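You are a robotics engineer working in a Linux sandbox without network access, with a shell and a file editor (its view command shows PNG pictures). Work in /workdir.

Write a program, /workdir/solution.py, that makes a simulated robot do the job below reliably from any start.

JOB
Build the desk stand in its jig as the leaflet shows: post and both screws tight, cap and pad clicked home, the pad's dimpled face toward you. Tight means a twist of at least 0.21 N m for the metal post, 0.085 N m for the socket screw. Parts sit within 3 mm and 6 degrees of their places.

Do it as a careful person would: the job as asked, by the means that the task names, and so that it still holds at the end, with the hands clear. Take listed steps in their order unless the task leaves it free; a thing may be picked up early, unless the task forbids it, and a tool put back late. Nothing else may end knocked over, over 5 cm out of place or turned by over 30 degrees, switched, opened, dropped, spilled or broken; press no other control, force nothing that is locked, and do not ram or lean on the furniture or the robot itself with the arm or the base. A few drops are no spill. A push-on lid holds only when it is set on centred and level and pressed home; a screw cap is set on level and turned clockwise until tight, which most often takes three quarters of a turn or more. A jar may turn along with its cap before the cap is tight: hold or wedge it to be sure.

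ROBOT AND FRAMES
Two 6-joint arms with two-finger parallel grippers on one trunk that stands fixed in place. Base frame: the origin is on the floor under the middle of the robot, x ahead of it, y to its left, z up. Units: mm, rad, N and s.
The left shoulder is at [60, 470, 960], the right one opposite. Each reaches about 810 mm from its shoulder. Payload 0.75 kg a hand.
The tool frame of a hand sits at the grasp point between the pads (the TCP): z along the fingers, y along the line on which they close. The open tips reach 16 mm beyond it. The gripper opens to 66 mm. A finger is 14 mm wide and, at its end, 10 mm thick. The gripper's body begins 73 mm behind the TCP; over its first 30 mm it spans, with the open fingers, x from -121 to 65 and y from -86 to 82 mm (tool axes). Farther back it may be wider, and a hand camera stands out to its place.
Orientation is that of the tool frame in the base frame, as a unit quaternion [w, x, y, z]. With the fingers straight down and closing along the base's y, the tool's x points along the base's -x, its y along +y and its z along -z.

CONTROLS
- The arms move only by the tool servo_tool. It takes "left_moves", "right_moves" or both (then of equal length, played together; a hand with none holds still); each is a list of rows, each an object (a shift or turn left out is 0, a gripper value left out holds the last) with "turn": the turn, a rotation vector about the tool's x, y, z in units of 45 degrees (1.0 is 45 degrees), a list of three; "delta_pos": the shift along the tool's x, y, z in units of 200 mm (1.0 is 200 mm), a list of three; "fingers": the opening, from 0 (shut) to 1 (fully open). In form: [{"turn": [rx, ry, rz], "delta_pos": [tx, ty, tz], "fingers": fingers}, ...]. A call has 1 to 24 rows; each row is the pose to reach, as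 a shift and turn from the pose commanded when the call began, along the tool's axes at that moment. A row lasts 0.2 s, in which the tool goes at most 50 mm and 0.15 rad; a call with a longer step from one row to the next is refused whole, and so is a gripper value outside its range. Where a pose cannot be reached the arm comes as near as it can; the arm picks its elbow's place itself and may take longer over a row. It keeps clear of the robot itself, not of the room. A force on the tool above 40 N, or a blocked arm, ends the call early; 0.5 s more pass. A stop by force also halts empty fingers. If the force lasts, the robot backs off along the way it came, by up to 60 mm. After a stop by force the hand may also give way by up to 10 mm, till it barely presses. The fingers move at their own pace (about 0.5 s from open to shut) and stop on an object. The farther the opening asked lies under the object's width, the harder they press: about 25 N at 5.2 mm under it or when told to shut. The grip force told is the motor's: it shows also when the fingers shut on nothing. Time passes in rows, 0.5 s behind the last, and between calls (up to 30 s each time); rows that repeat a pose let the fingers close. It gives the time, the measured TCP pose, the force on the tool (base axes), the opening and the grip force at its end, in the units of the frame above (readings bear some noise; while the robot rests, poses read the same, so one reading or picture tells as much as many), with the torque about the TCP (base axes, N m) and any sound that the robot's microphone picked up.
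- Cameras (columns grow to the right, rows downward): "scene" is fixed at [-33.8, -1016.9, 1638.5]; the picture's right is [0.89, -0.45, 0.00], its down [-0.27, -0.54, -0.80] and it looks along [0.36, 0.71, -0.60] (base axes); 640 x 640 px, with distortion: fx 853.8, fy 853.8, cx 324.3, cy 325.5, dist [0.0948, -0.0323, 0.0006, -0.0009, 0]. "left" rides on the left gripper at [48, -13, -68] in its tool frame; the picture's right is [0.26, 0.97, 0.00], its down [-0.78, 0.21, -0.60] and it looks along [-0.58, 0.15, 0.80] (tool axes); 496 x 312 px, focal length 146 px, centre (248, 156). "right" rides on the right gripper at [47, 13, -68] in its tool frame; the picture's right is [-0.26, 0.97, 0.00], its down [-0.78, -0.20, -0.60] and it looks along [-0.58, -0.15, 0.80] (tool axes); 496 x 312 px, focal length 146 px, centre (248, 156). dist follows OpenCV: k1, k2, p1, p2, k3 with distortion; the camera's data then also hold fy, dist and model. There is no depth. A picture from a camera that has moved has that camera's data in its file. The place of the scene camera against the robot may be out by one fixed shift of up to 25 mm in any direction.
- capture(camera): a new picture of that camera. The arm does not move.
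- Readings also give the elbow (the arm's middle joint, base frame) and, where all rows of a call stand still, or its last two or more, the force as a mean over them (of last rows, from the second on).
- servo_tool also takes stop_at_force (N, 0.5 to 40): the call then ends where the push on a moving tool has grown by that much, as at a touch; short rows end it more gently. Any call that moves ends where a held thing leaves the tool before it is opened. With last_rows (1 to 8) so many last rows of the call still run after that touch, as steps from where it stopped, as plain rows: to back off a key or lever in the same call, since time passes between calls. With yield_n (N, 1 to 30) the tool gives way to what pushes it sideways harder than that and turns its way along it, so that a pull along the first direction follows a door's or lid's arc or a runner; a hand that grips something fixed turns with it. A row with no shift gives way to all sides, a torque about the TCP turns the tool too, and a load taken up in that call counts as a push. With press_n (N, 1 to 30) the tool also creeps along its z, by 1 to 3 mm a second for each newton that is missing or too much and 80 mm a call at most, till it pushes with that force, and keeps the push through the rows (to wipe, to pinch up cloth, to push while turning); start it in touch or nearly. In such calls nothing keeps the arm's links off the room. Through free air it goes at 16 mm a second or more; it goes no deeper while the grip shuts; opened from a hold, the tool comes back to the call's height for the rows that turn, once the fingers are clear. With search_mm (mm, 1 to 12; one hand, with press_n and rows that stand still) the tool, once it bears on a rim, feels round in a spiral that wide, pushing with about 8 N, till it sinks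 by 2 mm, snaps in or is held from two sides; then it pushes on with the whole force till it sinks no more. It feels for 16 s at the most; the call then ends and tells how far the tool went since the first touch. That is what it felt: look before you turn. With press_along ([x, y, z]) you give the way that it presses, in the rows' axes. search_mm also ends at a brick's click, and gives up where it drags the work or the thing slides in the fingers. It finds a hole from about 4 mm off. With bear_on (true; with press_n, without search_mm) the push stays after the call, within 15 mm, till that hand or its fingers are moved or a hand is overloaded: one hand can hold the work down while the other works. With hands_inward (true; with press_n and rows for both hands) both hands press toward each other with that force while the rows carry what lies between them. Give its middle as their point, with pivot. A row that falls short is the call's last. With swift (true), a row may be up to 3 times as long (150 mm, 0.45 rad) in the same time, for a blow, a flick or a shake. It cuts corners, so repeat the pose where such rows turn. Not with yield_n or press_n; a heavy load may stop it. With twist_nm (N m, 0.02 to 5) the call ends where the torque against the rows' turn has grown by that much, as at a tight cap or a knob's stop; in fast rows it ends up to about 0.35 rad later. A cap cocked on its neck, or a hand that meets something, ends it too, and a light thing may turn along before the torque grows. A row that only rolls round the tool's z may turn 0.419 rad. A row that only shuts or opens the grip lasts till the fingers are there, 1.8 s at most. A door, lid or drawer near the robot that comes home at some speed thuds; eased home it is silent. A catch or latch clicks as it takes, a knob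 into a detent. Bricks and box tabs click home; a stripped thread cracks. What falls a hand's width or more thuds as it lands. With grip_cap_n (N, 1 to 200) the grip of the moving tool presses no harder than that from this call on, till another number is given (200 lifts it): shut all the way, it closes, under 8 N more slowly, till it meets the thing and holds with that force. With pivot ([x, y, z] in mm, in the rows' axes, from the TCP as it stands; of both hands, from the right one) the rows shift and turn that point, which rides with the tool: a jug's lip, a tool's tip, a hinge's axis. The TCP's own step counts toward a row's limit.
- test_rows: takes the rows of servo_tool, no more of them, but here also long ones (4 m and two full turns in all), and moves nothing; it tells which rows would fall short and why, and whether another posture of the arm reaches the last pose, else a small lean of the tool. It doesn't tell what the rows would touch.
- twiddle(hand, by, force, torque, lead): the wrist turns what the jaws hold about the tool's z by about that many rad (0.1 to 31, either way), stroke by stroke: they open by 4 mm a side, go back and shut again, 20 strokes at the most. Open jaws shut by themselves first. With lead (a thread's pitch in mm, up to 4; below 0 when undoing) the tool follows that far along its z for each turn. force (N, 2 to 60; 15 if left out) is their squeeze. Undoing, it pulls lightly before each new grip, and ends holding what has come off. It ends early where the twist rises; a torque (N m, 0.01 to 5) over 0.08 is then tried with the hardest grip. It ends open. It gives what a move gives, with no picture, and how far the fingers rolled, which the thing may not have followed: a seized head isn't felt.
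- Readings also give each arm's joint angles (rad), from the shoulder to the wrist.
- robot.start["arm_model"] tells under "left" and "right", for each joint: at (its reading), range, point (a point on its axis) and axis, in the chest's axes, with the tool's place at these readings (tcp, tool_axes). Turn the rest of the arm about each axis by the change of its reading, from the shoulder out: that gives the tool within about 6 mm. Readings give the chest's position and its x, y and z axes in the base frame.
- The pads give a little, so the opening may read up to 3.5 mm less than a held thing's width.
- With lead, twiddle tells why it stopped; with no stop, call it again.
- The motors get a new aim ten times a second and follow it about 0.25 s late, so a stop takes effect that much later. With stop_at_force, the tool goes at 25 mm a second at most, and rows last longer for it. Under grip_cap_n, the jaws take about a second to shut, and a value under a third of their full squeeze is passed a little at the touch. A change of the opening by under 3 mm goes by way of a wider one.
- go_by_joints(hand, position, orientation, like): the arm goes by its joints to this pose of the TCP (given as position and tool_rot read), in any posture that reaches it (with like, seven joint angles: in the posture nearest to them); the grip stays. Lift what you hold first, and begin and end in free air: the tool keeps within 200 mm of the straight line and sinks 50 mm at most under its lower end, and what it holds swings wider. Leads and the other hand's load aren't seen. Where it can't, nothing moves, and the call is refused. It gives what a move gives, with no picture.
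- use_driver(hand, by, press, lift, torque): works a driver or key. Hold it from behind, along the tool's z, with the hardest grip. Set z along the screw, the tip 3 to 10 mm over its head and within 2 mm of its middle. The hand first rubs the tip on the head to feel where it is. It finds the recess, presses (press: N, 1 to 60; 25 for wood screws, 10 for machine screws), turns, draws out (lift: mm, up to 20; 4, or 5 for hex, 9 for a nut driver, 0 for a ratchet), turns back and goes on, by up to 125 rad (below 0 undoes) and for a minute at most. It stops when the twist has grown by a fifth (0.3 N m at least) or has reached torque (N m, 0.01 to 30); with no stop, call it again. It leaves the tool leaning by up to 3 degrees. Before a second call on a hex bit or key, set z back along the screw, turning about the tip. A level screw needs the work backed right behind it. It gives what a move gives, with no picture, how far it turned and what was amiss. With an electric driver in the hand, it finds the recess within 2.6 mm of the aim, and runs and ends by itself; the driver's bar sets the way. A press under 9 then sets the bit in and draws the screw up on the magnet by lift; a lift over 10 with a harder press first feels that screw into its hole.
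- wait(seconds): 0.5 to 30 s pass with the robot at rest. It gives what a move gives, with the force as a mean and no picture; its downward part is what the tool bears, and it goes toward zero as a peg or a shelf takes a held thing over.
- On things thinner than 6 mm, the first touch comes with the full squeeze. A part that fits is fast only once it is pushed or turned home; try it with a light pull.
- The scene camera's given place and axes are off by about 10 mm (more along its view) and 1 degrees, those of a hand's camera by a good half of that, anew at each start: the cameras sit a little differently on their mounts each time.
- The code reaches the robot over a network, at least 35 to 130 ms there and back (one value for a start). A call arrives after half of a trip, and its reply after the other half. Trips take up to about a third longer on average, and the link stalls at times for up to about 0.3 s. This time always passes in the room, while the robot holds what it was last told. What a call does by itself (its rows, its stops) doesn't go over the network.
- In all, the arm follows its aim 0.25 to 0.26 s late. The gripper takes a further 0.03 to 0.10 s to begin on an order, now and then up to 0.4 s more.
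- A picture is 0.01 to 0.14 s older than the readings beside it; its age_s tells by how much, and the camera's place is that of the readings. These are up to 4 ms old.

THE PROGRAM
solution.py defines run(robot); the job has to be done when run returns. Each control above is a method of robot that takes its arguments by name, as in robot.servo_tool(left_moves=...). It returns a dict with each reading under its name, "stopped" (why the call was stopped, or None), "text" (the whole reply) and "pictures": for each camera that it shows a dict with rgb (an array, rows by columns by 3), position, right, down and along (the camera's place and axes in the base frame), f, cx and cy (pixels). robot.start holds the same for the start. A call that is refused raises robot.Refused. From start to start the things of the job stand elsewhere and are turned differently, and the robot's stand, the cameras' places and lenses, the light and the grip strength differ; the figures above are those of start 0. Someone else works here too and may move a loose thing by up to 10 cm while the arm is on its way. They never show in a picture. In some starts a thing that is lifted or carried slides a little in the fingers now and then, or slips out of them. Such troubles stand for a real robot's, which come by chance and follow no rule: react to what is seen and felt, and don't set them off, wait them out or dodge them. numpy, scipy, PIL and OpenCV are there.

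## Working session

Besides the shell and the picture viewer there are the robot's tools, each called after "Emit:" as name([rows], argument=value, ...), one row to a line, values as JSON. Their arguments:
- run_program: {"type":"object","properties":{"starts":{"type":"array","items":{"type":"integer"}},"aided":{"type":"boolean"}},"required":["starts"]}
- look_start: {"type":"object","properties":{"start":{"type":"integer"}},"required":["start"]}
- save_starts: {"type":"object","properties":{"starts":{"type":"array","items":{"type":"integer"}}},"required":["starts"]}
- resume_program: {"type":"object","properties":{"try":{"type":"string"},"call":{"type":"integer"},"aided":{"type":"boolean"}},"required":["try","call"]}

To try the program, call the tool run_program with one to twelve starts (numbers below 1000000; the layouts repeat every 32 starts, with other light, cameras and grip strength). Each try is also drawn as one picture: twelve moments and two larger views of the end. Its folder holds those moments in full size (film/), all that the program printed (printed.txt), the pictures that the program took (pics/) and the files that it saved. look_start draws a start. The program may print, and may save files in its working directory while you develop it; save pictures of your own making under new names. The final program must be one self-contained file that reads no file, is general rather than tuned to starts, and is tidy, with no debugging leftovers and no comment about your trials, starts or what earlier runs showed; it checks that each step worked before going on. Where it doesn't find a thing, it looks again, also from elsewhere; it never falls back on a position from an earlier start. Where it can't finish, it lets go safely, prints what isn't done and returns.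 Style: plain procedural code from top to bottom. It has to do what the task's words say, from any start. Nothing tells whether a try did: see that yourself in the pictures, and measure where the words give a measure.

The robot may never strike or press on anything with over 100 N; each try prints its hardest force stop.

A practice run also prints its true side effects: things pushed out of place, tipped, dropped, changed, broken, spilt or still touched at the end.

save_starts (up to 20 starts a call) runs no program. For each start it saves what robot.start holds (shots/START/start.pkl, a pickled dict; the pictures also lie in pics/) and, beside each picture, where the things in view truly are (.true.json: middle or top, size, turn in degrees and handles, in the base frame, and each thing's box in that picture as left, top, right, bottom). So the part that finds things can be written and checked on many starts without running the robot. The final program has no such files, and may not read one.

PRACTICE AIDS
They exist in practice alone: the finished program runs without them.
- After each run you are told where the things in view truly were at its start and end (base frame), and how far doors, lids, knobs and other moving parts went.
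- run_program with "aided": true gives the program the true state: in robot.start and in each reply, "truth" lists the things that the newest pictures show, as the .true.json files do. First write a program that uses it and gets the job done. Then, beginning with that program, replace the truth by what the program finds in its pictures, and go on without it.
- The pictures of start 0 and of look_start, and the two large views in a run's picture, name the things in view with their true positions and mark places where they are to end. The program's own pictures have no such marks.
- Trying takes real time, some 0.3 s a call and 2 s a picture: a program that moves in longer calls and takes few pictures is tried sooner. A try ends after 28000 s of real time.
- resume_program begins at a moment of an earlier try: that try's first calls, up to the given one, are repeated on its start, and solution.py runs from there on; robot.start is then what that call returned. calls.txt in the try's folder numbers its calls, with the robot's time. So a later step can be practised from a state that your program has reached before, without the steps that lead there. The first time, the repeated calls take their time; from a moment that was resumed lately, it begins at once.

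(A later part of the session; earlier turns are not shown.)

```bash
cd /workdir; cat src/p4_motion.py src/p2_filter.py
```

```text
# ---------------------------------------------------------------- moving

REACH, SHOULDER_STOP = 594., 1.22
LEAN, ROLL = np.eye(6)[[1, 5]]
RUN_UP = np.array([.55, -.6, -.8, 0, 0, 1.2]) * DEG
STIFFNESS = .8
OVER_LOOSE, LOW_CARRY = TABLE + 130, TABLE + 40
PINCH = np.array([3., 0., 10.])
FINGER_POINTS = np.vstack([np.linspace(a, b, 6) for a, b in (
    ((9, 0, 16.5), (22, 7, -55)), ((-2, 0, 16.5), (-23, 6, -46)), ((9, 9, 16.5), (19, 24, -28)), ((-2, 9, 16.5), (-19, 24, -28)),
    ((20, 30, -36), (22, 45, -60)), ((-20, 30, -36), (-22, 45, -60)), ((3, 12, 2), (0, 45, -60)))])
BODY_POINTS = np.array([(x, y, z) for xs, ys, zs in (
    ((-19, 0, 19), np.linspace(-86, 86, 10), (-73, -103)), ((35, 50, 65), (-24, 0, 24), (-62, -80, -98)),
    (np.linspace(-121, -38, 6), (-26, 0, 26), (-82, -130)), ((-36, 36), (-25, 25), range(-235, -110, 20)))
    for x in xs for y in ys for z in zs], float)
ARM_MARGINS = np.r_[np.zeros(2 * len(FINGER_POINTS)), np.full(len(BODY_POINTS), 6), np.full(8, 42)]


def order(control, **arguments):
    """Calls the robot. A part that slips out, or an arm that is stopped, ends the step at hand."""
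    reply = getattr(state['robot'], control)(**arguments)
    state['sounds'] += reply.get('heard') or ''
    if reply['stopped']:
        state['command'] = dict.fromkeys(HANDS)
    if control != 'go_by_joints' or reply['stopped']:
        take_reply(reply)
        for hand in HANDS:
            name = held_by(hand)
            if name and (gap_of(hand) < things[name]['width'] - 5.5 or 'left the tool' in (reply['stopped'] or '')):
                lose(name, True)
                raise RuntimeError('the ' + name + ' slipped out')
    if reply['stopped']:
        raise RuntimeError('an arm was stopped')
    return reply


def lose(name, dropped):
    state['lost'][name], state['dropped'] = pose_of(name), name if dropped else None
    del things[name]


def tool_pose(point, heading, tilt=0.):
    """The tool pinching at a point, its camera looking along a heading, its fingers tilted that way."""
    return frame(rot_z(heading) @ rot_y(-tilt) @ DOWN, point) @ frame(p=-PINCH)


def raised(T, height):
    return frame(T[:3, :3], T[:3, 3] + height * UP)


def within_reach(hand, T, reach=REACH):
    """The pose, drawn toward the shoulder at its own height as far as the arm needs."""
    T = T.copy()
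    for _ in range(200):
        if stretch(hand, T) <= reach and joints_for(hand, T)[1] < SHOULDER_STOP:
            break
        inward = (SHOULDER[hand] - T[:3, 3] + WRIST * T[:3, 2])[:2]
        T[:2, 3] += 2 * inward / np.linalg.norm(inward)
    return T


def readings_for(hand, T):
    """The joint readings at which the tool truly is at T."""
    q = joints_for(hand, T)
    return q - error_basis(hand, q) @ state['errors'][hand][:-6]


def leg(hand, start, end, pace):
    """Poses along a straight line, turning as the joints would, a row apart."""
    q0, q1 = joints_for(hand, start), joints_for(hand, end)
    count = int(1 + max(np.linalg.norm(end[:3, 3] - start[:3, 3]) / pace, abs(q1 - q0).max() / .13))
    return [frame(chain(hand, q0 + s * (q1 - q0))[0][:3, :3], start[:3, 3] + s * (end[:3, 3] - start[:3, 3]))
            for s in np.arange(1, count + 1) / count]


def friction(q):
    """A joint rests at its command plus a lag, give or take a band. Gives both; the shoulder's grow with its load."""
    links = chain('left', q)[3]
    shoulder = .58 * np.hypot(*(links[0] + links[1])[:2])
    return np.array([0, .25 + shoulder, .55, 0, 0, 0]) * DEG, np.array([.15, shoulder, .3, .15, .25, .28]) * DEG


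def at_ease(hand):
    """The command that leaves every joint where it is, in the middle of its band."""
    return state['joints'][hand] - friction(state['joints'][hand])[0]


def swing(hand, *aims):
    """Commands the joints to aims that are close by, and lets them come to rest."""
    for aim in aims:
        T = within_reach(hand, chain(hand, aim)[0], REACH + 6)
        order('go_by_joints', hand=hand, position=T[:3, 3].tolist(), like=list(state['reply'][hand + '_joint angles']),
              orientation=np.roll(Rotation.from_matrix(T[:3, :3]).as_quat(), 1).tolist())
        state['command'][hand] = T
    order('wait', seconds=.5)


def steer(hand, aims, gap=None):
    """Commands the joints through a list of aims."""
    if state['command'][hand] is None:
        swing(hand, at_ease(hand))
    poses = [state['command'][hand]]
    for q in aims:
        T = within_reach(hand, chain(hand, q)[0], REACH + 5)
        start, step = poses[-1], to_twist(invert(poses[-1]) @ T)
        turn = .41 if abs(step[:5]).max() < 1e-7 else .147
        count = int(1 + max(np.linalg.norm(step[:3]) / 49, np.linalg.norm(step[3:]) / turn))
        poses += [start @ from_twist(step * (k + 1) / count) for k in range(count)]
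    state['command'][hand] = None
    while len(poses) > 1:
        shifts = [to_twist(invert(poses[0]) @ T) for T in poses[1:25]]
        count = next((k + 1 for k, d in enumerate(shifts) if np.linalg.norm(d[3:]) > 2.7), len(shifts))
        rows = [{'delta_pos': (d[:3] / 200).tolist(), 'turn': (d[3:] / (45 * DEG)).tolist()} for d in shifts[:count]]
        if gap is not None:
            rows[0]['fingers'] = gap / OPENING
        if 'out of reach' in order('servo_tool', **{hand + '_moves': rows})['text']:
            return swing(hand, at_ease(hand))
        del poses[:count]
    state['command'][hand] = poses[0]


def move(hand, *goals, pace=40., gap=None):
    """Takes the tool through true poses along straight lines, easing into the last."""
    poses = [pose_of(hand)]
    for goal in goals:
        poses += leg(hand, poses[-1], goal, pace)
    path = [readings_for(hand, T) for T in poses]
    path[-1:] = [path[-1] + share * (path[-2] - path[-1]) for share in (.35, .1, 0, 0, 0)]
    aims, edge = [], np.zeros(6)
    for before, q in zip(path, path[1:]):
        lag, band = friction(q)
        edge = np.clip(edge + 8 * (q - before), -band, band)
        aims.append(q - lag + edge)
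    steer(hand, aims, gap)
    if np.linalg.norm((pose_of(hand) - within_reach(hand, goals[-1], REACH + 5))[:3, 3]) > 18:
        swing(hand, at_ease(hand))
        raise RuntimeError('the ' + hand + ' arm fell short')


def joint_effects(hand, point):
    """How a point that rides on the hand shifts and turns with each joint."""
    _, axes, points, _ = chain(hand, state['joints'][hand])
    return np.c_[np.cross(axes, point - points), axes].T


def miss_of(hand, goal, spot):
    return apply(goal, spot) - apply(pose_of(hand), spot)


def is_at(hand, goal, spot, side, height):
    miss = miss_of(hand, goal, spot)
    return np.hypot(*miss[:2]) < side and abs(miss[2]) < height and np.trace(goal[:3, :3].T @ pose_of(hand)[:3, :3]) > 2.9993


def settle(hand, goal, spot, side, height, tries, play=0):
    """Brings a spot on the tool to where the goal has it.

    Single joints stick and jump, but the same short run-up of all joints ends alike each time.
    So the run-up is repeated, its aim trimmed by the last miss. It also leaves the same play in the joints.
    """
    J = joint_effects(hand, apply(pose_of(hand), spot))
    away = RUN_UP.copy()
    away[3:5] = np.clip(-np.linalg.lstsq(J[:2, 3:5], J[:2] @ RUN_UP, rcond=.01)[0], -3 * DEG, 3 * DEG)
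    for attempt in range(tries):
        if is_at(hand, goal, spot, side, height):
            break
        q = readings_for(hand, at(*state['trim'][hand]) @ goal)
        lag, band = friction(q)
        edge = np.sign(away) * band
        swing(hand, q - lag + away + edge, q - lag - edge)
        state['errors'][hand][6:12] = play
        miss = miss_of(hand, goal, spot)
        state['trim'][hand] = np.clip(state['trim'][hand] + miss * (.85 if abs(miss).max() > 1 else .55), -5, 5)


def sink(hand, depth):
    """Lowers the shoulder's command by some mm; where the hand is held up, each mm presses with about 0.8 N. Gives the way gone."""
    tip = apply(pose_of(hand), PINCH)
    shoulder = joints_for(hand, state['command'][hand])[1] - depth / joint_effects(hand, tip)[2, 1]
    swing(hand, at_ease(hand) * (1 - LEAN) + shoulder * LEAN)
    return tip[2] - apply(pose_of(hand), PINCH)[2]


def glide(hand, goal):
    """Goes on to a pose a little farther down, where a part that is held fits closely."""
    q = readings_for(hand, at(*state['trim'][hand]) @ goal)
    lag, band = friction(q)
    edge = np.clip(4 * (q - state['joints'][hand]) / DEG, -1, 1)
    swing(hand, q - lag + band * edge, q - lag + band * np.maximum(edge, 2 * LEAN - 1))


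def relax(hand):
    steer(hand, [at_ease(hand)])


def set_gap(hand, gap, force=200):
    order('servo_tool', grip_cap_n=force, **{hand + '_moves': [{'fingers': gap / OPENING}] * 2})


def held_by(hand):
    return next((name for name, thing in things.items() if thing['on'] == hand), None)


def arm_points(hand, T, gap):
    """Points on the fingers, the gripper and the forearm."""
    elbow, wrist = chain(hand, joints_for(hand, T))[2][2:4]
    fingers = [finger_points(FINGER_POINTS, side, gap) for side in (-1, 1)]
    return np.vstack([apply(T, np.vstack(fingers + [BODY_POINTS])), np.linspace(wrist, elbow, 8)])


def room_round(points, but=()):
    """How far points stay from the known things and from the robot's platform."""
    room = clearance(PLATFORM, points)
    if 'leaflet' in state:
        local = apply(invert(state['leaflet']), points)
        room[local[..., 1] > -40] = clearance(BACKDROP, local[local[..., 1] > -40])
    for name in things:
        if name not in but:
            local, (middle, radius) = apply(invert(pose_of(name)), points), BALL[kind_of(name)]
            near = np.linalg.norm(local - middle, axis=-1) < radius + 60
            room[near] = np.minimum(room[near], clearance(SHAPES[kind_of(name)], local[near]))
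    return room


def arm_room(hand, poses, gap, but=()):
    """For each pose, the room that is left between the arm and the things or the table."""
    points = np.array([arm_points(hand, T, gap) for T in poses])
    room = np.minimum(room_round(points, but), points[..., 2] - TABLE + 4)
    return (room - ARM_MARGINS).min(1)


def joints_allow(hand, T):
    q = joints_for(hand, T)
    return stretch(hand, T) <= REACH and (q > JOINT_LOW).all() and (q < JOINT_HIGH).all()


def travel(hand, goal, gap=None):
    """Goes up, across as low as is clear of everything, and down to the goal. A load is carried low and slowly."""
    start, load = pose_of(hand), held_by(hand)
    hanging = np.array([[0., 0., 17.]])
    if load:
        hanging = np.vstack([hanging, apply(things[load]['pose'], OUTLINE[kind_of(load)])])
    lowest = [apply(T, hanging)[:, 2].min() for T in (start, goal)]
    far = np.linalg.norm(goal[:2, 3] - start[:2, 3]) > 40 or np.trace(goal[:3, :3].T @ start[:3, :3]) < 2.9
    for level in np.arange(min(lowest) if not far else LOW_CARRY if load else OVER_LOOSE, 1100, 15):
        over = [within_reach(hand, raised(T, max(0, level - low)), max(584, stretch(hand, T))) for T, low in zip((start, goal), lowest)]
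        path, margin = over[:1] + leg(hand, *over, 20), far * (6 if level >= OVER_LOOSE else 14)
        if (arm_room(hand, path, max(gap or 0, gap_of(hand)), [load]).min() > margin
                and room_round(np.array([apply(T, hanging) for T in path]), [load]).min() > margin + 7):
            break
    move(hand, *over, goal, pace=25 if load else 40, gap=gap)


def park(hand):
    place = tool_pose((270, -SIDE[hand] * 470, 1040), 0)
    if np.linalg.norm(pose_of(hand)[:3, 3] - place[:3, 3]) > 60:
        travel(hand, place)


# ---------------------------------------------------------------- what is known, and how well

NAMES = ('jig', 'tray', 'board', 'rack', 'foot', 'weight1', 'weight2', 'dome', 'post', 'sleeve', 'collar', 'cap',
         'nylon1', 'nylon2', 'arm', 'cup1', 'cup2', 'screw1', 'screw2', 'holder', 'pad')
# The errors of an arm: joint offsets, play in the joints, sag (joint, link that loads it), the camera's seat.
SAG = ((1, 0), (1, 1), (1, 2), (2, 1), (2, 2), (3, 2), (4, 2), (3, 3), (4, 3), (5, 3))
PLAY, DRIFT = .17 * DEG, .1 * DEG
ARM_SPREAD = np.r_[np.array([1.2, 1.2, 1.2, 2, 2, 2]) * DEG, [PLAY] * 6,
                   np.array([.6, .7, .4, .6, .5, 1.2, 1.2, .4, .4, .4]) * DEG, spread(5, 6.5, .5, .5)]
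ARM_SIZE = len(ARM_SPREAD)
SLOT = {hand: i * ARM_SIZE + np.arange(ARM_SIZE) for i, hand in enumerate(HANDS)}
SLOT.update({name: 2 * ARM_SIZE + 6 * i + np.arange(6) for i, name in enumerate(NAMES)})
SIZE = 2 * ARM_SIZE + 6 * len(NAMES)

READING = spread(.07, .07, .05, .05)

state = {}
things = {}


def begin(robot):
    things.clear()
    state.clear()
    state.update(robot=robot, random=np.random.default_rng(0), built=[], done=[], command=dict.fromkeys(HANDS), mount={},
                 sounds='', lost={}, dropped=None, dragged=False, trim={hand: np.zeros(3) for hand in HANDS},
                 errors={hand: np.zeros(ARM_SIZE) for hand in HANDS}, joints={hand: np.zeros(6) for hand in HANDS},
                 cov=np.diag(np.r_[ARM_SPREAD, ARM_SPREAD, np.zeros(6 * len(NAMES))] ** 2))
    take_reply(robot.start)
    for hand in HANDS:
        tool = camera_reading(robot.start['pictures'][hand]) @ invert(MOUNT[hand])
        state['mount'][hand] = frame(p=-apply(invert(tool), np.array(robot.start[hand + '_position']))) @ MOUNT[hand]


def camera_reading(picture):
    axes = np.array([picture['right'], picture['down'], picture['along']]).T
    return frame(Rotation.from_matrix(axes).as_matrix(), picture['position'])


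def joints_at(hand, T, rough, deviation):
    """Joint angles that agree best with a pose reading and with rough angles."""
    q = rough
    for _ in range(2):
        F, axes, points, _ = chain(hand, q)
        J = np.c_[np.cross(axes, T[:3, 3] - points), axes].T / READING[:, None]
        miss = np.r_[T[:3, 3] - F[:3, 3], Rotation.from_matrix(T[:3, :3] @ F[:3, :3].T).as_rotvec()] / READING
        q = q + np.linalg.solve(J.T @ J + np.eye(6) / deviation ** 2, J.T @ miss + (rough - q) / deviation ** 2)
    return q


def take_reply(reply):
    state['reply'] = reply
    for hand in HANDS:
        T = frame(Rotation.from_quat(np.roll(reply[hand + '_tool_rot'], -1)).as_matrix(), reply[hand + '_position'])
        set_joints(hand, joints_at(hand, T, np.delete(reply[hand + '_joint angles'], 2), .04 * DEG))
    return reply


def gap_of(hand):
    return state['reply'][hand + '_finger_gap']


def set_joints(hand, q):
    """Notes new joint readings. The play of each joint that moved is unknown again, and its offset drifts."""
    moved = abs(q - state['joints'][hand])
    kept = np.exp(-.25 * (moved / PLAY) ** 2)
    offsets, slots, cov = SLOT[hand][:6], SLOT[hand][6:12], state['cov']
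    cov[offsets, offsets] += DRIFT ** 2 * np.minimum(moved + moved.mean(), 1)
    cov[slots] *= kept[:, None]
    cov[:, slots] *= kept
    cov[slots, slots] += PLAY ** 2 * (1 - kept ** 2)
    state['errors'][hand][6:12] *= kept
    state['joints'][hand] = q


def error_basis(hand, q):
    _, axes, _, links = chain(hand, q)
    moments = axes @ np.cross(UP, links).T
    basis = np.c_[np.eye(6), np.eye(6), np.zeros((6, len(SAG)))]
    for k, (joint, link) in enumerate(SAG):
        basis[joint, 12 + k] = moments[joint, link]
    return basis


def locate(name):
    """The true pose of a hand, a thing or the room (None), and how it hangs on the filter's state."""
    J = np.zeros((6, SIZE))
    if name is None:
        return np.eye(4), J
    if name in HANDS:
        q = state['joints'][name]
        basis = error_basis(name, q)
        T, axes, points, _ = chain(name, q + basis @ state['errors'][name][:-6])
        J[:, SLOT[name][:-6]] = np.c_[np.cross(points, axes), axes].T @ basis
        return T, J
    T, J = locate(things[name]['on'])
    T = T @ things[name]['pose']
    J[:, SLOT[name]] = adjoint(T)
    return T, J


def pose_of(name):
    return pose_of(things[name]['on']) @ things[name]['pose'] if name in things else locate(name)[0]


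def camera_seat(hand):
    d = state['errors'][hand][-6:]
    return frame(from_twist(d)[:3, :3] @ MOUNT[hand][:3, :3], MOUNT[hand][:3, 3] + d[:3])


def locate_camera(hand):
    T, J = locate(hand)
    seat = camera_seat(hand)
    J[:, SLOT[hand][-6:]] = adjoint(T @ frame(p=seat[:3, 3]))
    return T @ seat, J


def correct(J, information, twist):
    """Kalman step for a measured twist that hangs on the state by J."""
    PJ = state['cov'] @ J.T
    gain = PJ @ np.linalg.solve(np.eye(6) + information @ J @ PJ, information)
    change, cov = gain @ twist, state['cov'] - gain @ PJ.T
    state['cov'] = (cov + cov.T) / 2
    for hand in HANDS:
        state['errors'][hand] += change[SLOT[hand]]
    for name, thing in things.items():
        thing['pose'] = thing['pose'] @ from_twist(change[SLOT[name]])


def loosen(name, deviations, axes=np.eye(4)):
    """Adds doubt to a thing's pose, given in axes that are placed in the thing's own frame."""
    A = adjoint(axes)
    state['cov'][np.ix_(SLOT[name], SLOT[name])] += A @ np.diag(deviations ** 2) @ A.T


def shift_doubt(name, pose, side, turn, height=.1):
    """The covariance of a loose thing that may have shifted and turned on the ground."""
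    A = adjoint(frame(pose[:3, :3].T, BALL[kind_of(name)][0]))
    return A @ np.diag(spread(side, height, height, turn * (is_lying(pose) or kind_of(name) not in ROUND)) ** 2) @ A.T


def loosen_on_ground(name, side, turn, height=.1):
    state['cov'][np.ix_(SLOT[name], SLOT[name])] += shift_doubt(name, pose_of(name), side, turn, height)


def put(name, on, pose, deviations):
    """Starts a thing afresh at a pose on another one."""
    things[name] = {'on': on, 'pose': pose}
    state['cov'][SLOT[name]] = 0
    state['cov'][:, SLOT[name]] = 0
    loosen(name, deviations)


def put_loose(name, pose, height=.1):
    put(name, None, pose, np.zeros(6))
    loosen_on_ground(name, 3, 6, height)


def hand_over(name, on):
    """From now on the thing rides on another one, or on a hand, or on the room."""
    (T, J), (base, base_J) = locate(name), locate(on)
    A = np.eye(SIZE)
    A[SLOT[name]] = adjoint(invert(T)) @ (J - base_J)
    state['cov'] = A @ state['cov'] @ A.T
    things[name] = {'on': on, 'pose': invert(base) @ T}


def pin(name, spot, base, place, deviations):
    """Tells the filter that a spot of a thing lies at a place of its base, within the deviations."""
    (T, J), (B, base_J) = locate(name), locate(base)
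    T, B = T @ spot, B @ place
    correct(adjoint(invert(B)) @ (J - base_J), np.diag(deviations ** -2.), -to_twist(invert(B) @ T))
```

```bash
cd /workdir; cat src/p5_finding.py
```

```text
# ---------------------------------------------------------------- finding

CELL, SURE = 2., .36
GROUNDS, PERCHES = TABLE + np.array([0, 6, 8]), TABLE + np.array([4, 12, 18])
BENCH = (230, 810, -590, 430)
# Where the hands look from: x, y, heading and tilt in degrees.
STATIONS = {
    'right': [(340, -430, 0, 0), (340, -240, -20, 0), (340, -120, 30, 0), (340, 0, 0, 0), (440, -10, 35, 15), (440, -130, -10, 15),
              (520, -130, 20, 30), (440, -280, 20, 15), (540, -280, -15, 30), (640, -350, -25, 18), (650, -480, 25, 18),
              (550, -450, 0, 30), (440, -450, -20, 15)],
    'left': [(340, 340, 0, 0), (340, 190, 20, 0), (340, 60, -30, 0), (340, -30, 0, 0), (440, 0, -35, 15), (520, 50, -20, 30),
             (440, 130, 10, 15), (540, 180, 15, 30), (550, 330, 0, 30), (440, 320, -10, 15)]}
ACROSS = np.arange(-130, -49, 2.) * DEG
# How the tones (mat, dark, unlike all round it, and a constant) speak for a thing: on its top and round its foot.
TONES = dict.fromkeys(('foot', 'dome', 'sleeve', 'collar', 'cap', 'holder', 'pad'), ((0, 1, 0, 0), (0, -1, 0, 0)))
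TONES.update(dict.fromkeys(FIXTURES, ((-1, -1, 0, 1), (1, 0, 0, -1))))
TONES.update(dict.fromkeys(('post', 'weight', 'nylon', 'cup'), ((-1, -1, 0, 1), (0, -1, 0, 0))))
TONES.update(arm=((-1, 0, 0, 1), (1, 0, 0, -1)), screw=((0, 0, 3, 0), (0, -1, -1, 0)))


def recall(view):
    """Sets the arm's readings back to those of an earlier view and gives the camera's pose."""
    set_joints(view['hand'], view['joints'])
    return locate_camera(view['hand'])[0]


def tones_of(view):
    """For each pixel: how much it is mat, dark, and a small spot unlike its surroundings."""
    colour = cv2.GaussianBlur(view['rgb'].astype(np.float32), (0, 0), .6)
    green = (colour[..., 1] - colour[..., 0]) / (colour[..., 1] + 15)
    mat = view['free'] & (green > .25) & (colour[..., 1] > 70)
    mat_green, mat_light = (np.median(green[mat]), np.median(colour[mat, 1])) if mat.sum() > 300 else (.5, 160)
    dark = np.clip((.8 - colour[..., 1] / mat_light) / .25, 0, 1)
    usual = cv2.medianBlur(view['rgb'], 21)
    mat = np.clip(2 * green / mat_green - .6, 0, 1) * (1 - dark)
    odd = (np.clip(4 * abs(colour - usual).max(2) / (usual[..., 1] + mat_light / 4), 0, 1) * (1 - mat)).astype(np.float32)
    ends = [np.round(10 * np.array([np.cos(a), np.sin(a)])).astype(int) for a in np.arange(0, 180, 11.25) * DEG]
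    strokes = [cv2.line(np.zeros((21, 21), np.uint8), (10 - end).tolist(), (10 + end).tolist(), 1) for end in ends]
    spot = odd - np.max([cv2.morphologyEx(odd, cv2.MORPH_OPEN, stroke) for stroke in strokes], axis=0)
    return np.dstack([mat, dark, spot * (usual[..., 1] > .6 * mat_light), view['free']]).astype(np.float32)


def unexplained(view):
    """What a view shows beyond the known things: tones, with the plates passing for mat, and the rays through both ends of each edge."""
    camera, tones, shown = recall(view), tones_of(view), np.ones(view['free'].shape, np.uint8)

    def paint(image, name, solid, value):
        ahead = apply(invert(camera) @ pose_of(name), outline_of([solid]))
        if (ahead[:, 2] > 15).any():
            cv2.fillConvexPoly(image, cv2.convexHull(project(view, ahead[ahead[:, 2] > 15]).round().astype(np.int32)), value)
        return image

    for name in FIXTURES if 'rack' in things else ():
        tones[..., 0] = paint(tones[..., 0].copy(), name, SHAPES[name][0], 1)
    for name in things:
        for solid in SHAPES[kind_of(name)][name in FIXTURES:]:
            paint(shown, name, solid, 0)
    shown = cv2.erode(shown, np.ones((3, 3)))
    tones[..., 3] *= shown
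    rows, columns = np.nonzero(view['edges'].any(2) * shown)
    double = view['edges'][rows, columns] @ [1, 1j]
    pixels = np.array([np.c_[columns - k * np.sin(np.angle(double) / 2), rows + k * np.cos(np.angle(double) / 2)] for k in (0, 1)])
    rays = np.dstack([(pixels - view['centre']) / view['f'], np.ones(pixels.shape[:2])]) @ camera[:3, :3].T
    return dict(view, camera=camera, tones=(255 * tones.clip(0, 1)).astype(np.uint8), strengths=abs(double),
                slopes=rays[..., :2] @ [1, 1j] / np.maximum(-rays[..., 2], .05))


def plan_views(views, box, blur):
    views = [unexplained(view) for view in views]
    return functools.cache(lambda height: plan_view(views, height, box, blur))


def plan_view(views, height, box, blur):
    """The views' edges, as doubled angles, and their tones, laid on a level plane and averaged."""
    xs, ys = np.arange(box[0], box[1], CELL), np.arange(box[2], box[3], CELL)
    grid = np.dstack([*np.meshgrid(xs, ys, indexing='ij'), np.full((len(xs), len(ys)), height)]).astype(np.float32)
    edges, tones, cover = 0, 0, 1e-3
    for view in views:
        camera = view['camera']
        drop = np.float32(camera[2, 3] - height)
        start, end = camera[:2, 3] @ [1, 1j] + drop * view['slopes']
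        i, j = ((start.real - box[0]) / CELL).round().astype(int), ((start.imag - box[2]) / CELL).round().astype(int)
        on = (i >= 0) & (i < len(xs)) & (j >= 0) & (j < len(ys))
        marks = (view['strengths'] * (end - start) ** 2 / (abs(end - start) * CELL + 1e-9))[on]
        laid = np.dstack([np.bincount((i * len(ys) + j)[on], part, grid.size // 3).reshape(grid.shape[:2])
                          for part in (marks.real, marks.imag)]).astype(np.float32)
        ahead = apply(invert(camera).astype(np.float32), grid)
        shown = cv2.remap(view['tones'], *project(view, ahead).astype(np.float32).transpose(2, 0, 1), cv2.INTER_LINEAR) / np.float32(255)
        weight = shown[..., 3:] * np.clip(drop / np.linalg.norm(ahead, axis=2, keepdims=True), 0, 1) ** 4
        edges, tones, cover = edges + weight * widened(laid, blur / CELL), tones + weight * shown[..., :3], cover + weight
    return np.dstack([edges / (cover + .1), tones / (cover + [0, 0, .15])]).astype(np.float16)


@functools.cache
def template(kind, lying):
    """What a kind of thing shows in plan views: level edges with their weights, points on its top, points round its foot."""
    solids, radius, lie = SHAPES[kind], BALL[kind][1], LYING[kind] if lying else np.eye(4)
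    points, ways = edge_points(solids, apply(invert(lie), FREE * UP), max(2., radius / 9))
    eyes = apply(invert(lie), np.array([(150 * np.cos(a), 150 * np.sin(a), 300) for a in np.arange(6) * 60 * DEG]))
    weights = np.mean([~hidden(solids, points, eye, -.15) for eye in eyes], axis=0) ** 2
    points, ways = apply(lie, points), ways @ lie[:3, :3].T
    keep = (weights > .1) & (abs(ways[:, 2]) < .5)
    span, heights = np.linspace(-radius - 7, radius + 7, 41), np.arange(.5, top_of(kind, lie))
    floor = np.c_[np.repeat(span, 41), np.tile(span, 41), np.zeros(41 * 41)] + middle_of(kind, lie) * [1, 1, 0]
    away = np.array([clearance(solids, apply(invert(lie), floor + height * UP)) for height in heights])
    tops = (floor + np.outer(((away < 0) * heights[:, None]).max(0) + .5, UP))[away.min(0) < -min(1, heights[-1] / 4)]
    around = floor[(away.min(0) > 3) & (away.min(0) < 5 + radius / 12)]
    return (points[keep], ways[keep] @ [1, 1j, 0], weights[keep] / weights[keep].sum(),
            tops[::len(tops) // 25 + 1], around[::len(around) // 25 + 1])


def sightings(kind, plans, box, yaws, base=TABLE, count=4, lying=False):
    """The free places in a box where a kind of thing fits the plan views best: (merit, pose)."""
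    points, ways, weights, tops, around = template(kind, lying)
    border, shape = int(2 * BALL[kind][1] / CELL) + 8, plans(TABLE).shape[:2]

    @functools.cache
    def padded(height, layer):
        plan = plans(height).astype(np.float32)
        image = plan[..., layer] if layer < 2 else plan[..., 2:] @ np.float32(TONES[kind][layer - 2][:3]) + TONES[kind][layer - 2][3]
        return np.pad(image, border)

    def add(merit, points, yaw, layer, shares):
        cells = (points @ rot_z(yaw).T / CELL).round().astype(int) + border
        for (i, j, _), height, share in zip(cells, np.round((base + points[:, 2]) / 3) * 3, np.broadcast_to(shares, len(points))):
            cv2.scaleAdd(padded(height, layer)[i:i + shape[0], j:j + shape[1]], share, merit, merit)

    best, best_yaw = np.full(shape, -1, np.float32), np.zeros(shape)
    for yaw in yaws:
        merit = np.zeros(shape, np.float32)
        double = weights * (ways * np.exp(1j * yaw)) ** 2
        add(merit, points, yaw, 0, double.real)
        add(merit, points, yaw, 1, double.imag)
        add(merit, tops, yaw, 2, .3 / len(tops))
        add(merit, around, yaw, 3, .3 / len(around))
        best_yaw[merit > best] = yaw
        best = np.maximum(best, merit)
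    best[cv2.blur(mat_in(plans), (border, border)) < .15] = -1
    found = []
    for _ in range(80):
        i, j = np.unravel_index(best.argmax(), shape)
        pose = at(box[0] + i * CELL, box[2] + j * CELL, base, best_yaw[i, j]) @ (LYING[kind] if lying else np.eye(4))
        if (ground(middle_of(kind, pose)) == base or base in PERCHES) and has_room(kind, pose):
            found.append((best[i, j], pose))
        cv2.circle(best, (int(j), int(i)), 7, -1, -1)
        if len(found) == count:
            break
    return found


def mat_in(plans):
    return plans(TABLE)[..., 2].astype(np.float32)


def ground(point):
    """The height of the table or of the plate that lies at a point."""
    for name in FIXTURES:
        plate = SHAPES[name][0]
        if name in things and clearance([plate], apply(invert(pose_of(name)), point) * [1, 1, 0]) < 1.5:
            return TABLE + plate[4]
    return TABLE


def grounded(name, pose):
    """The pose in which a part rests on the ground at its place."""
    pose = levelled(name, pose)
    return raised(pose, ground(middle_of(name, pose)) - apply(pose, OUTLINE[kind_of(name)])[:, 2].min())


def has_room(name, pose):
    """Whether a thing at a pose stays clear of all other known things; a part may lie over a plate."""
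    points = np.vstack([apply(pose, OUTLINE[kind_of(name)]), middle_of(name, pose)])
    points[:, 2] = np.maximum(points[:, 2], TABLE + (2.5 if name in FIXTURES else 9.5))
    return room_round(points, [name]).min() > -2


def refine(views, names, least=.3):
    for view in views:
        recall(view)
        for name in names:
            track(view, name, least)


def find_jig(views):
    box, found = (230, 620, -400, 220), []
    for view in views:
        if view['middling']:
            found += [(*best, recall(view)) for best in sightings('jig', plan_views([view], box, 5), box, ACROSS[::2], count=1)]
    _, pose, camera = max(found, key=lambda best: best[0])
    put('jig', None, pose, spread(20, .1, .1, 5))
    refine(sorted(views, key=lambda view: np.linalg.norm(recall(view)[:2, 3] - camera[:2, 3])), ['jig'], .35)


def find_fixtures(plans):
    find_leaflet(mat_in(plans))
    for name in FIXTURES[1:]:
        put(name, None, sightings(name, plans, BENCH, ACROSS, count=1)[0][1], spread(4, .1, .1, 2))


def find_leaflet(mat):
    cells, found = np.dstack(np.mgrid[-125:126, -125:126, :1][..., 0]) * CELL, []
    for yaw in np.arange(-105, -74) * DEG:
        local = cells @ rot_z(yaw)
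        away = clearance([block(0, 50, -1, 1, 420, 100)], local)
        inside, rim = away < 0, (away > 0) & (away < 12) & (local[..., 1] < 30)
        merit = cv2.filter2D(mat, -1, rim / rim.sum() - inside / inside.sum())
        i, j = np.unravel_index(merit.argmax(), merit.shape)
        found.append((merit[i, j], at(BENCH[0] + i * CELL, BENCH[2] + j * CELL, TABLE, yaw)))
    state['leaflet'] = max(found, key=lambda best: best[0])[1]


def backing(name, pose, views, doubt=(2.5, 5)):
    """How well the nearest views bear out a part at a pose, give or take a doubt."""
    supports = []
    for view in sorted(views, key=lambda view: np.linalg.norm(recall(view)[:3, 3] - pose[:3, 3])):
        found = match(view, recall(view), name, pose, shift_doubt(name, pose, *doubt))
        supports += [found['support']] if found else []
        if len(supports) == 4:
            break
    return sum(supports) / max(len(supports), min(len(views), 2))


def likely_poses(name, views, plans, box, fallen=False):
    """The places where the views show a loose part, from the best on: (merit, pose). A fallen one may be perched on something."""
    kind = kind_of(name)
    things.pop(name, None)
    counts = (12, 12, 10) if kind == 'screw' else (5,) if not fallen else (4, 2, 2) if kind in SMALL else (4, 2, 2, 2, 2, 2)
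    found = [(merit + 1.5 * backing(name, pose, views, (2.5, 5, 4 if base in PERCHES else .1)), pose)
             for lying in {False, fallen and kind in LYING} for base, count in zip([*GROUNDS, *PERCHES], counts)
             for merit, pose in sightings(kind, plans, box, [0] if kind in ROUND and not lying else ANY_WAY, base, count, lying)]
    ranked = []
    for merit, pose in sorted(found, key=lambda best: -best[0]):
        if all(apart(name, pose, name, other) > 12 for _, other in ranked):
            ranked.append((merit, pose))
    return ranked


def apart(name, pose, other, other_pose):
    return np.linalg.norm((middle_of(name, pose) - middle_of(other, other_pose))[:2])


def share_out(names, views, plans):
    """Gives parts that look alike the places that fit them best in all."""
    def worth(choice):
        pairs = itertools.combinations([(name, pose) for name, (_, pose) in zip(names, choice)], 2)
        return sum(merit for merit, _ in choice) - sum(apart(*a, *b) < 38 for a, b in pairs) * FREE

    choices = itertools.product(*[likely_poses(name, views, plans, BENCH) for name in names])
    for name, (_, pose) in zip(names, max(choices, key=worth, default=())):
        put_loose(name, pose)


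def tour(hand, stations, heights):
    """Takes a view from each station, at the first of some heights that is free."""
    park(OTHER[hand])
    views = []
    for x, y, heading, tilt in stations:
        poses = [within_reach(hand, tool_pose((x, y, height), heading * DEG, tilt * DEG), 584) for height in heights]
        for T in [T for T in poses if can_be_at(hand, T)][:1]:
            travel(hand, T, gap=OPENING)
            views.append(dict(snapshot(hand), middling=x < 400 and abs(y) < 130))
            track_all(views[-1], None)
    return views


def can_be_at(hand, T):
    return joints_allow(hand, T) and arm_room(hand, [T], OPENING)[0] > 8


def peek(point, aside):
    """Takes a hand to a close look at a point, from aside by an angle. Gives that view in a list, or no view."""
    choices = []
    for hand, turn, tilt, back in itertools.product(HANDS, np.arange(-120, 121, 30) * DEG, np.arange(0, 49, 12) * DEG, (25, 50, 80, 120)):
        out = point - SHOULDER[hand]
        cost = back / 25 + (tilt / .5) ** 2 + ((turn - aside) / .5) ** 2 + np.linalg.norm(out) / 100
        choices.append((cost, hand, tool_pose(point, np.arctan2(out[1], out[0]) + turn, tilt) @ at(z=-back)))
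    for cost, hand, T in sorted(choices, key=lambda choice: choice[0]):
        if can_be_at(hand, T) and room_round(np.linspace(apply(T, MOUNT[hand][:3, 3]), point, 20)[:-4]).min() > 0:
            park(OTHER[hand])
            travel(hand, T, gap=OPENING)
            view = snapshot(hand)
            track_all(view, None)
            return [view]
    return []


def lies_like(name, pose):
    """A pose, and for a part that can fall over the ways it may stand or lie at that place."""
    if kind_of(name) not in LYING:
        return [pose]
    middle = middle_of(name, pose)
    place = at(*middle[:2], ground(middle))
    return [pose, place] + [place @ at(yaw=yaw) @ LYING[kind_of(name)] for yaw in ANY_WAY[::4]]


def seen_close(name, guesses, height=.1):
    """Looks closely from two sides at a place where a part may be in one of some poses. Keeps the pose that the views bear out."""
    point = np.r_[middle_of(name, guesses[0])[:2], max(top_of(name, pose) for pose in guesses)]
    views, small = peek(point, -.6) + peek(point, .6), kind_of(name) in SMALL
    if views:
        pose = max(guesses, key=lambda pose: backing(name, pose, views, (4, 10, height)))
        put_loose(name, pose, height if height > 1 else 3 if small else 5)
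        refine(views, [name])
        pose, flat = pose_of(name), grounded(name, pose_of(name))
        if height < 1 and abs(flat - pose)[2, 3] < (12 if small else 3.5) and (small or lean_of(name, pose) < ASKEW):
            put_loose(name, flat)
            refine(views, [name])
        if backing(name, pose_of(name), views, (1, 2, height)) < SURE or height < 1 and not has_room(name, pose_of(name)):
            del things[name]
    take_reply(state['reply'])
    return name in things


def survey():
    """Looks over the bench with both hands and finds everything on it. The screws are so small that they need a close look."""
    things.clear()
    places = find_things([view for hand in HANDS for view in tour(hand, STATIONS[hand], [975])])[:10]
    take_reply(state['reply'])
    empty = []
    for name in SCREWS:
        while places and not seen_close(name, lies_like(name, places[0])):
            empty.append(places.pop(0))
        del places[:1]
    state['lost'].update(zip([name for name in SCREWS if name not in things], empty))


def find_things(views):
    """Places the fixtures and the larger parts. Gives the likely places of the screws."""
    find_jig(views)
    find_fixtures(plan_views(views, BENCH, 2.5))
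    refine(views, FIXTURES, .35)
    put('pad', 'rack', at(z=9), spread(1.5, .3, 1, 1.5))
    for k, number in enumerate('12'):
        put('weight' + number, 'tray', at(-47.5 + 95 * k, 0, 16), spread(.6, .2, .1, 0))
        put('nylon' + number, 'board', at(BOARD_POSTS[k], 0, 16), spread(.4, .2, .1, 0))
        put('cup' + number, 'board', at(BOARD_POSTS[k + 2], 0, 16), spread(.5, .2, .1, 0))
    plans = plan_views(views, BENCH, 2)
    for names in (('dome', 'foot'), ('sleeve', 'post', 'collar', 'cap'), ('arm', 'holder')):
        share_out(names, views, plans)
    refine(views, list(things))
    plans = plan_views(views, BENCH, 1.6)
    state['mat'] = mat_in(plans)
    for name in NAMES[len(FIXTURES):]:
        if name in things and things[name]['on'] is None:
            cells = (apply(pose_of(name), OUTLINE[kind_of(name)])[:, :2] - BENCH[::2]) / CELL
            cv2.fillConvexPoly(state['mat'], cv2.convexHull(cells[:, ::-1].round().astype(np.int32)), 1)
    return [pose for _, pose in likely_poses(SCREWS[0], views, plans, BENCH)]
```

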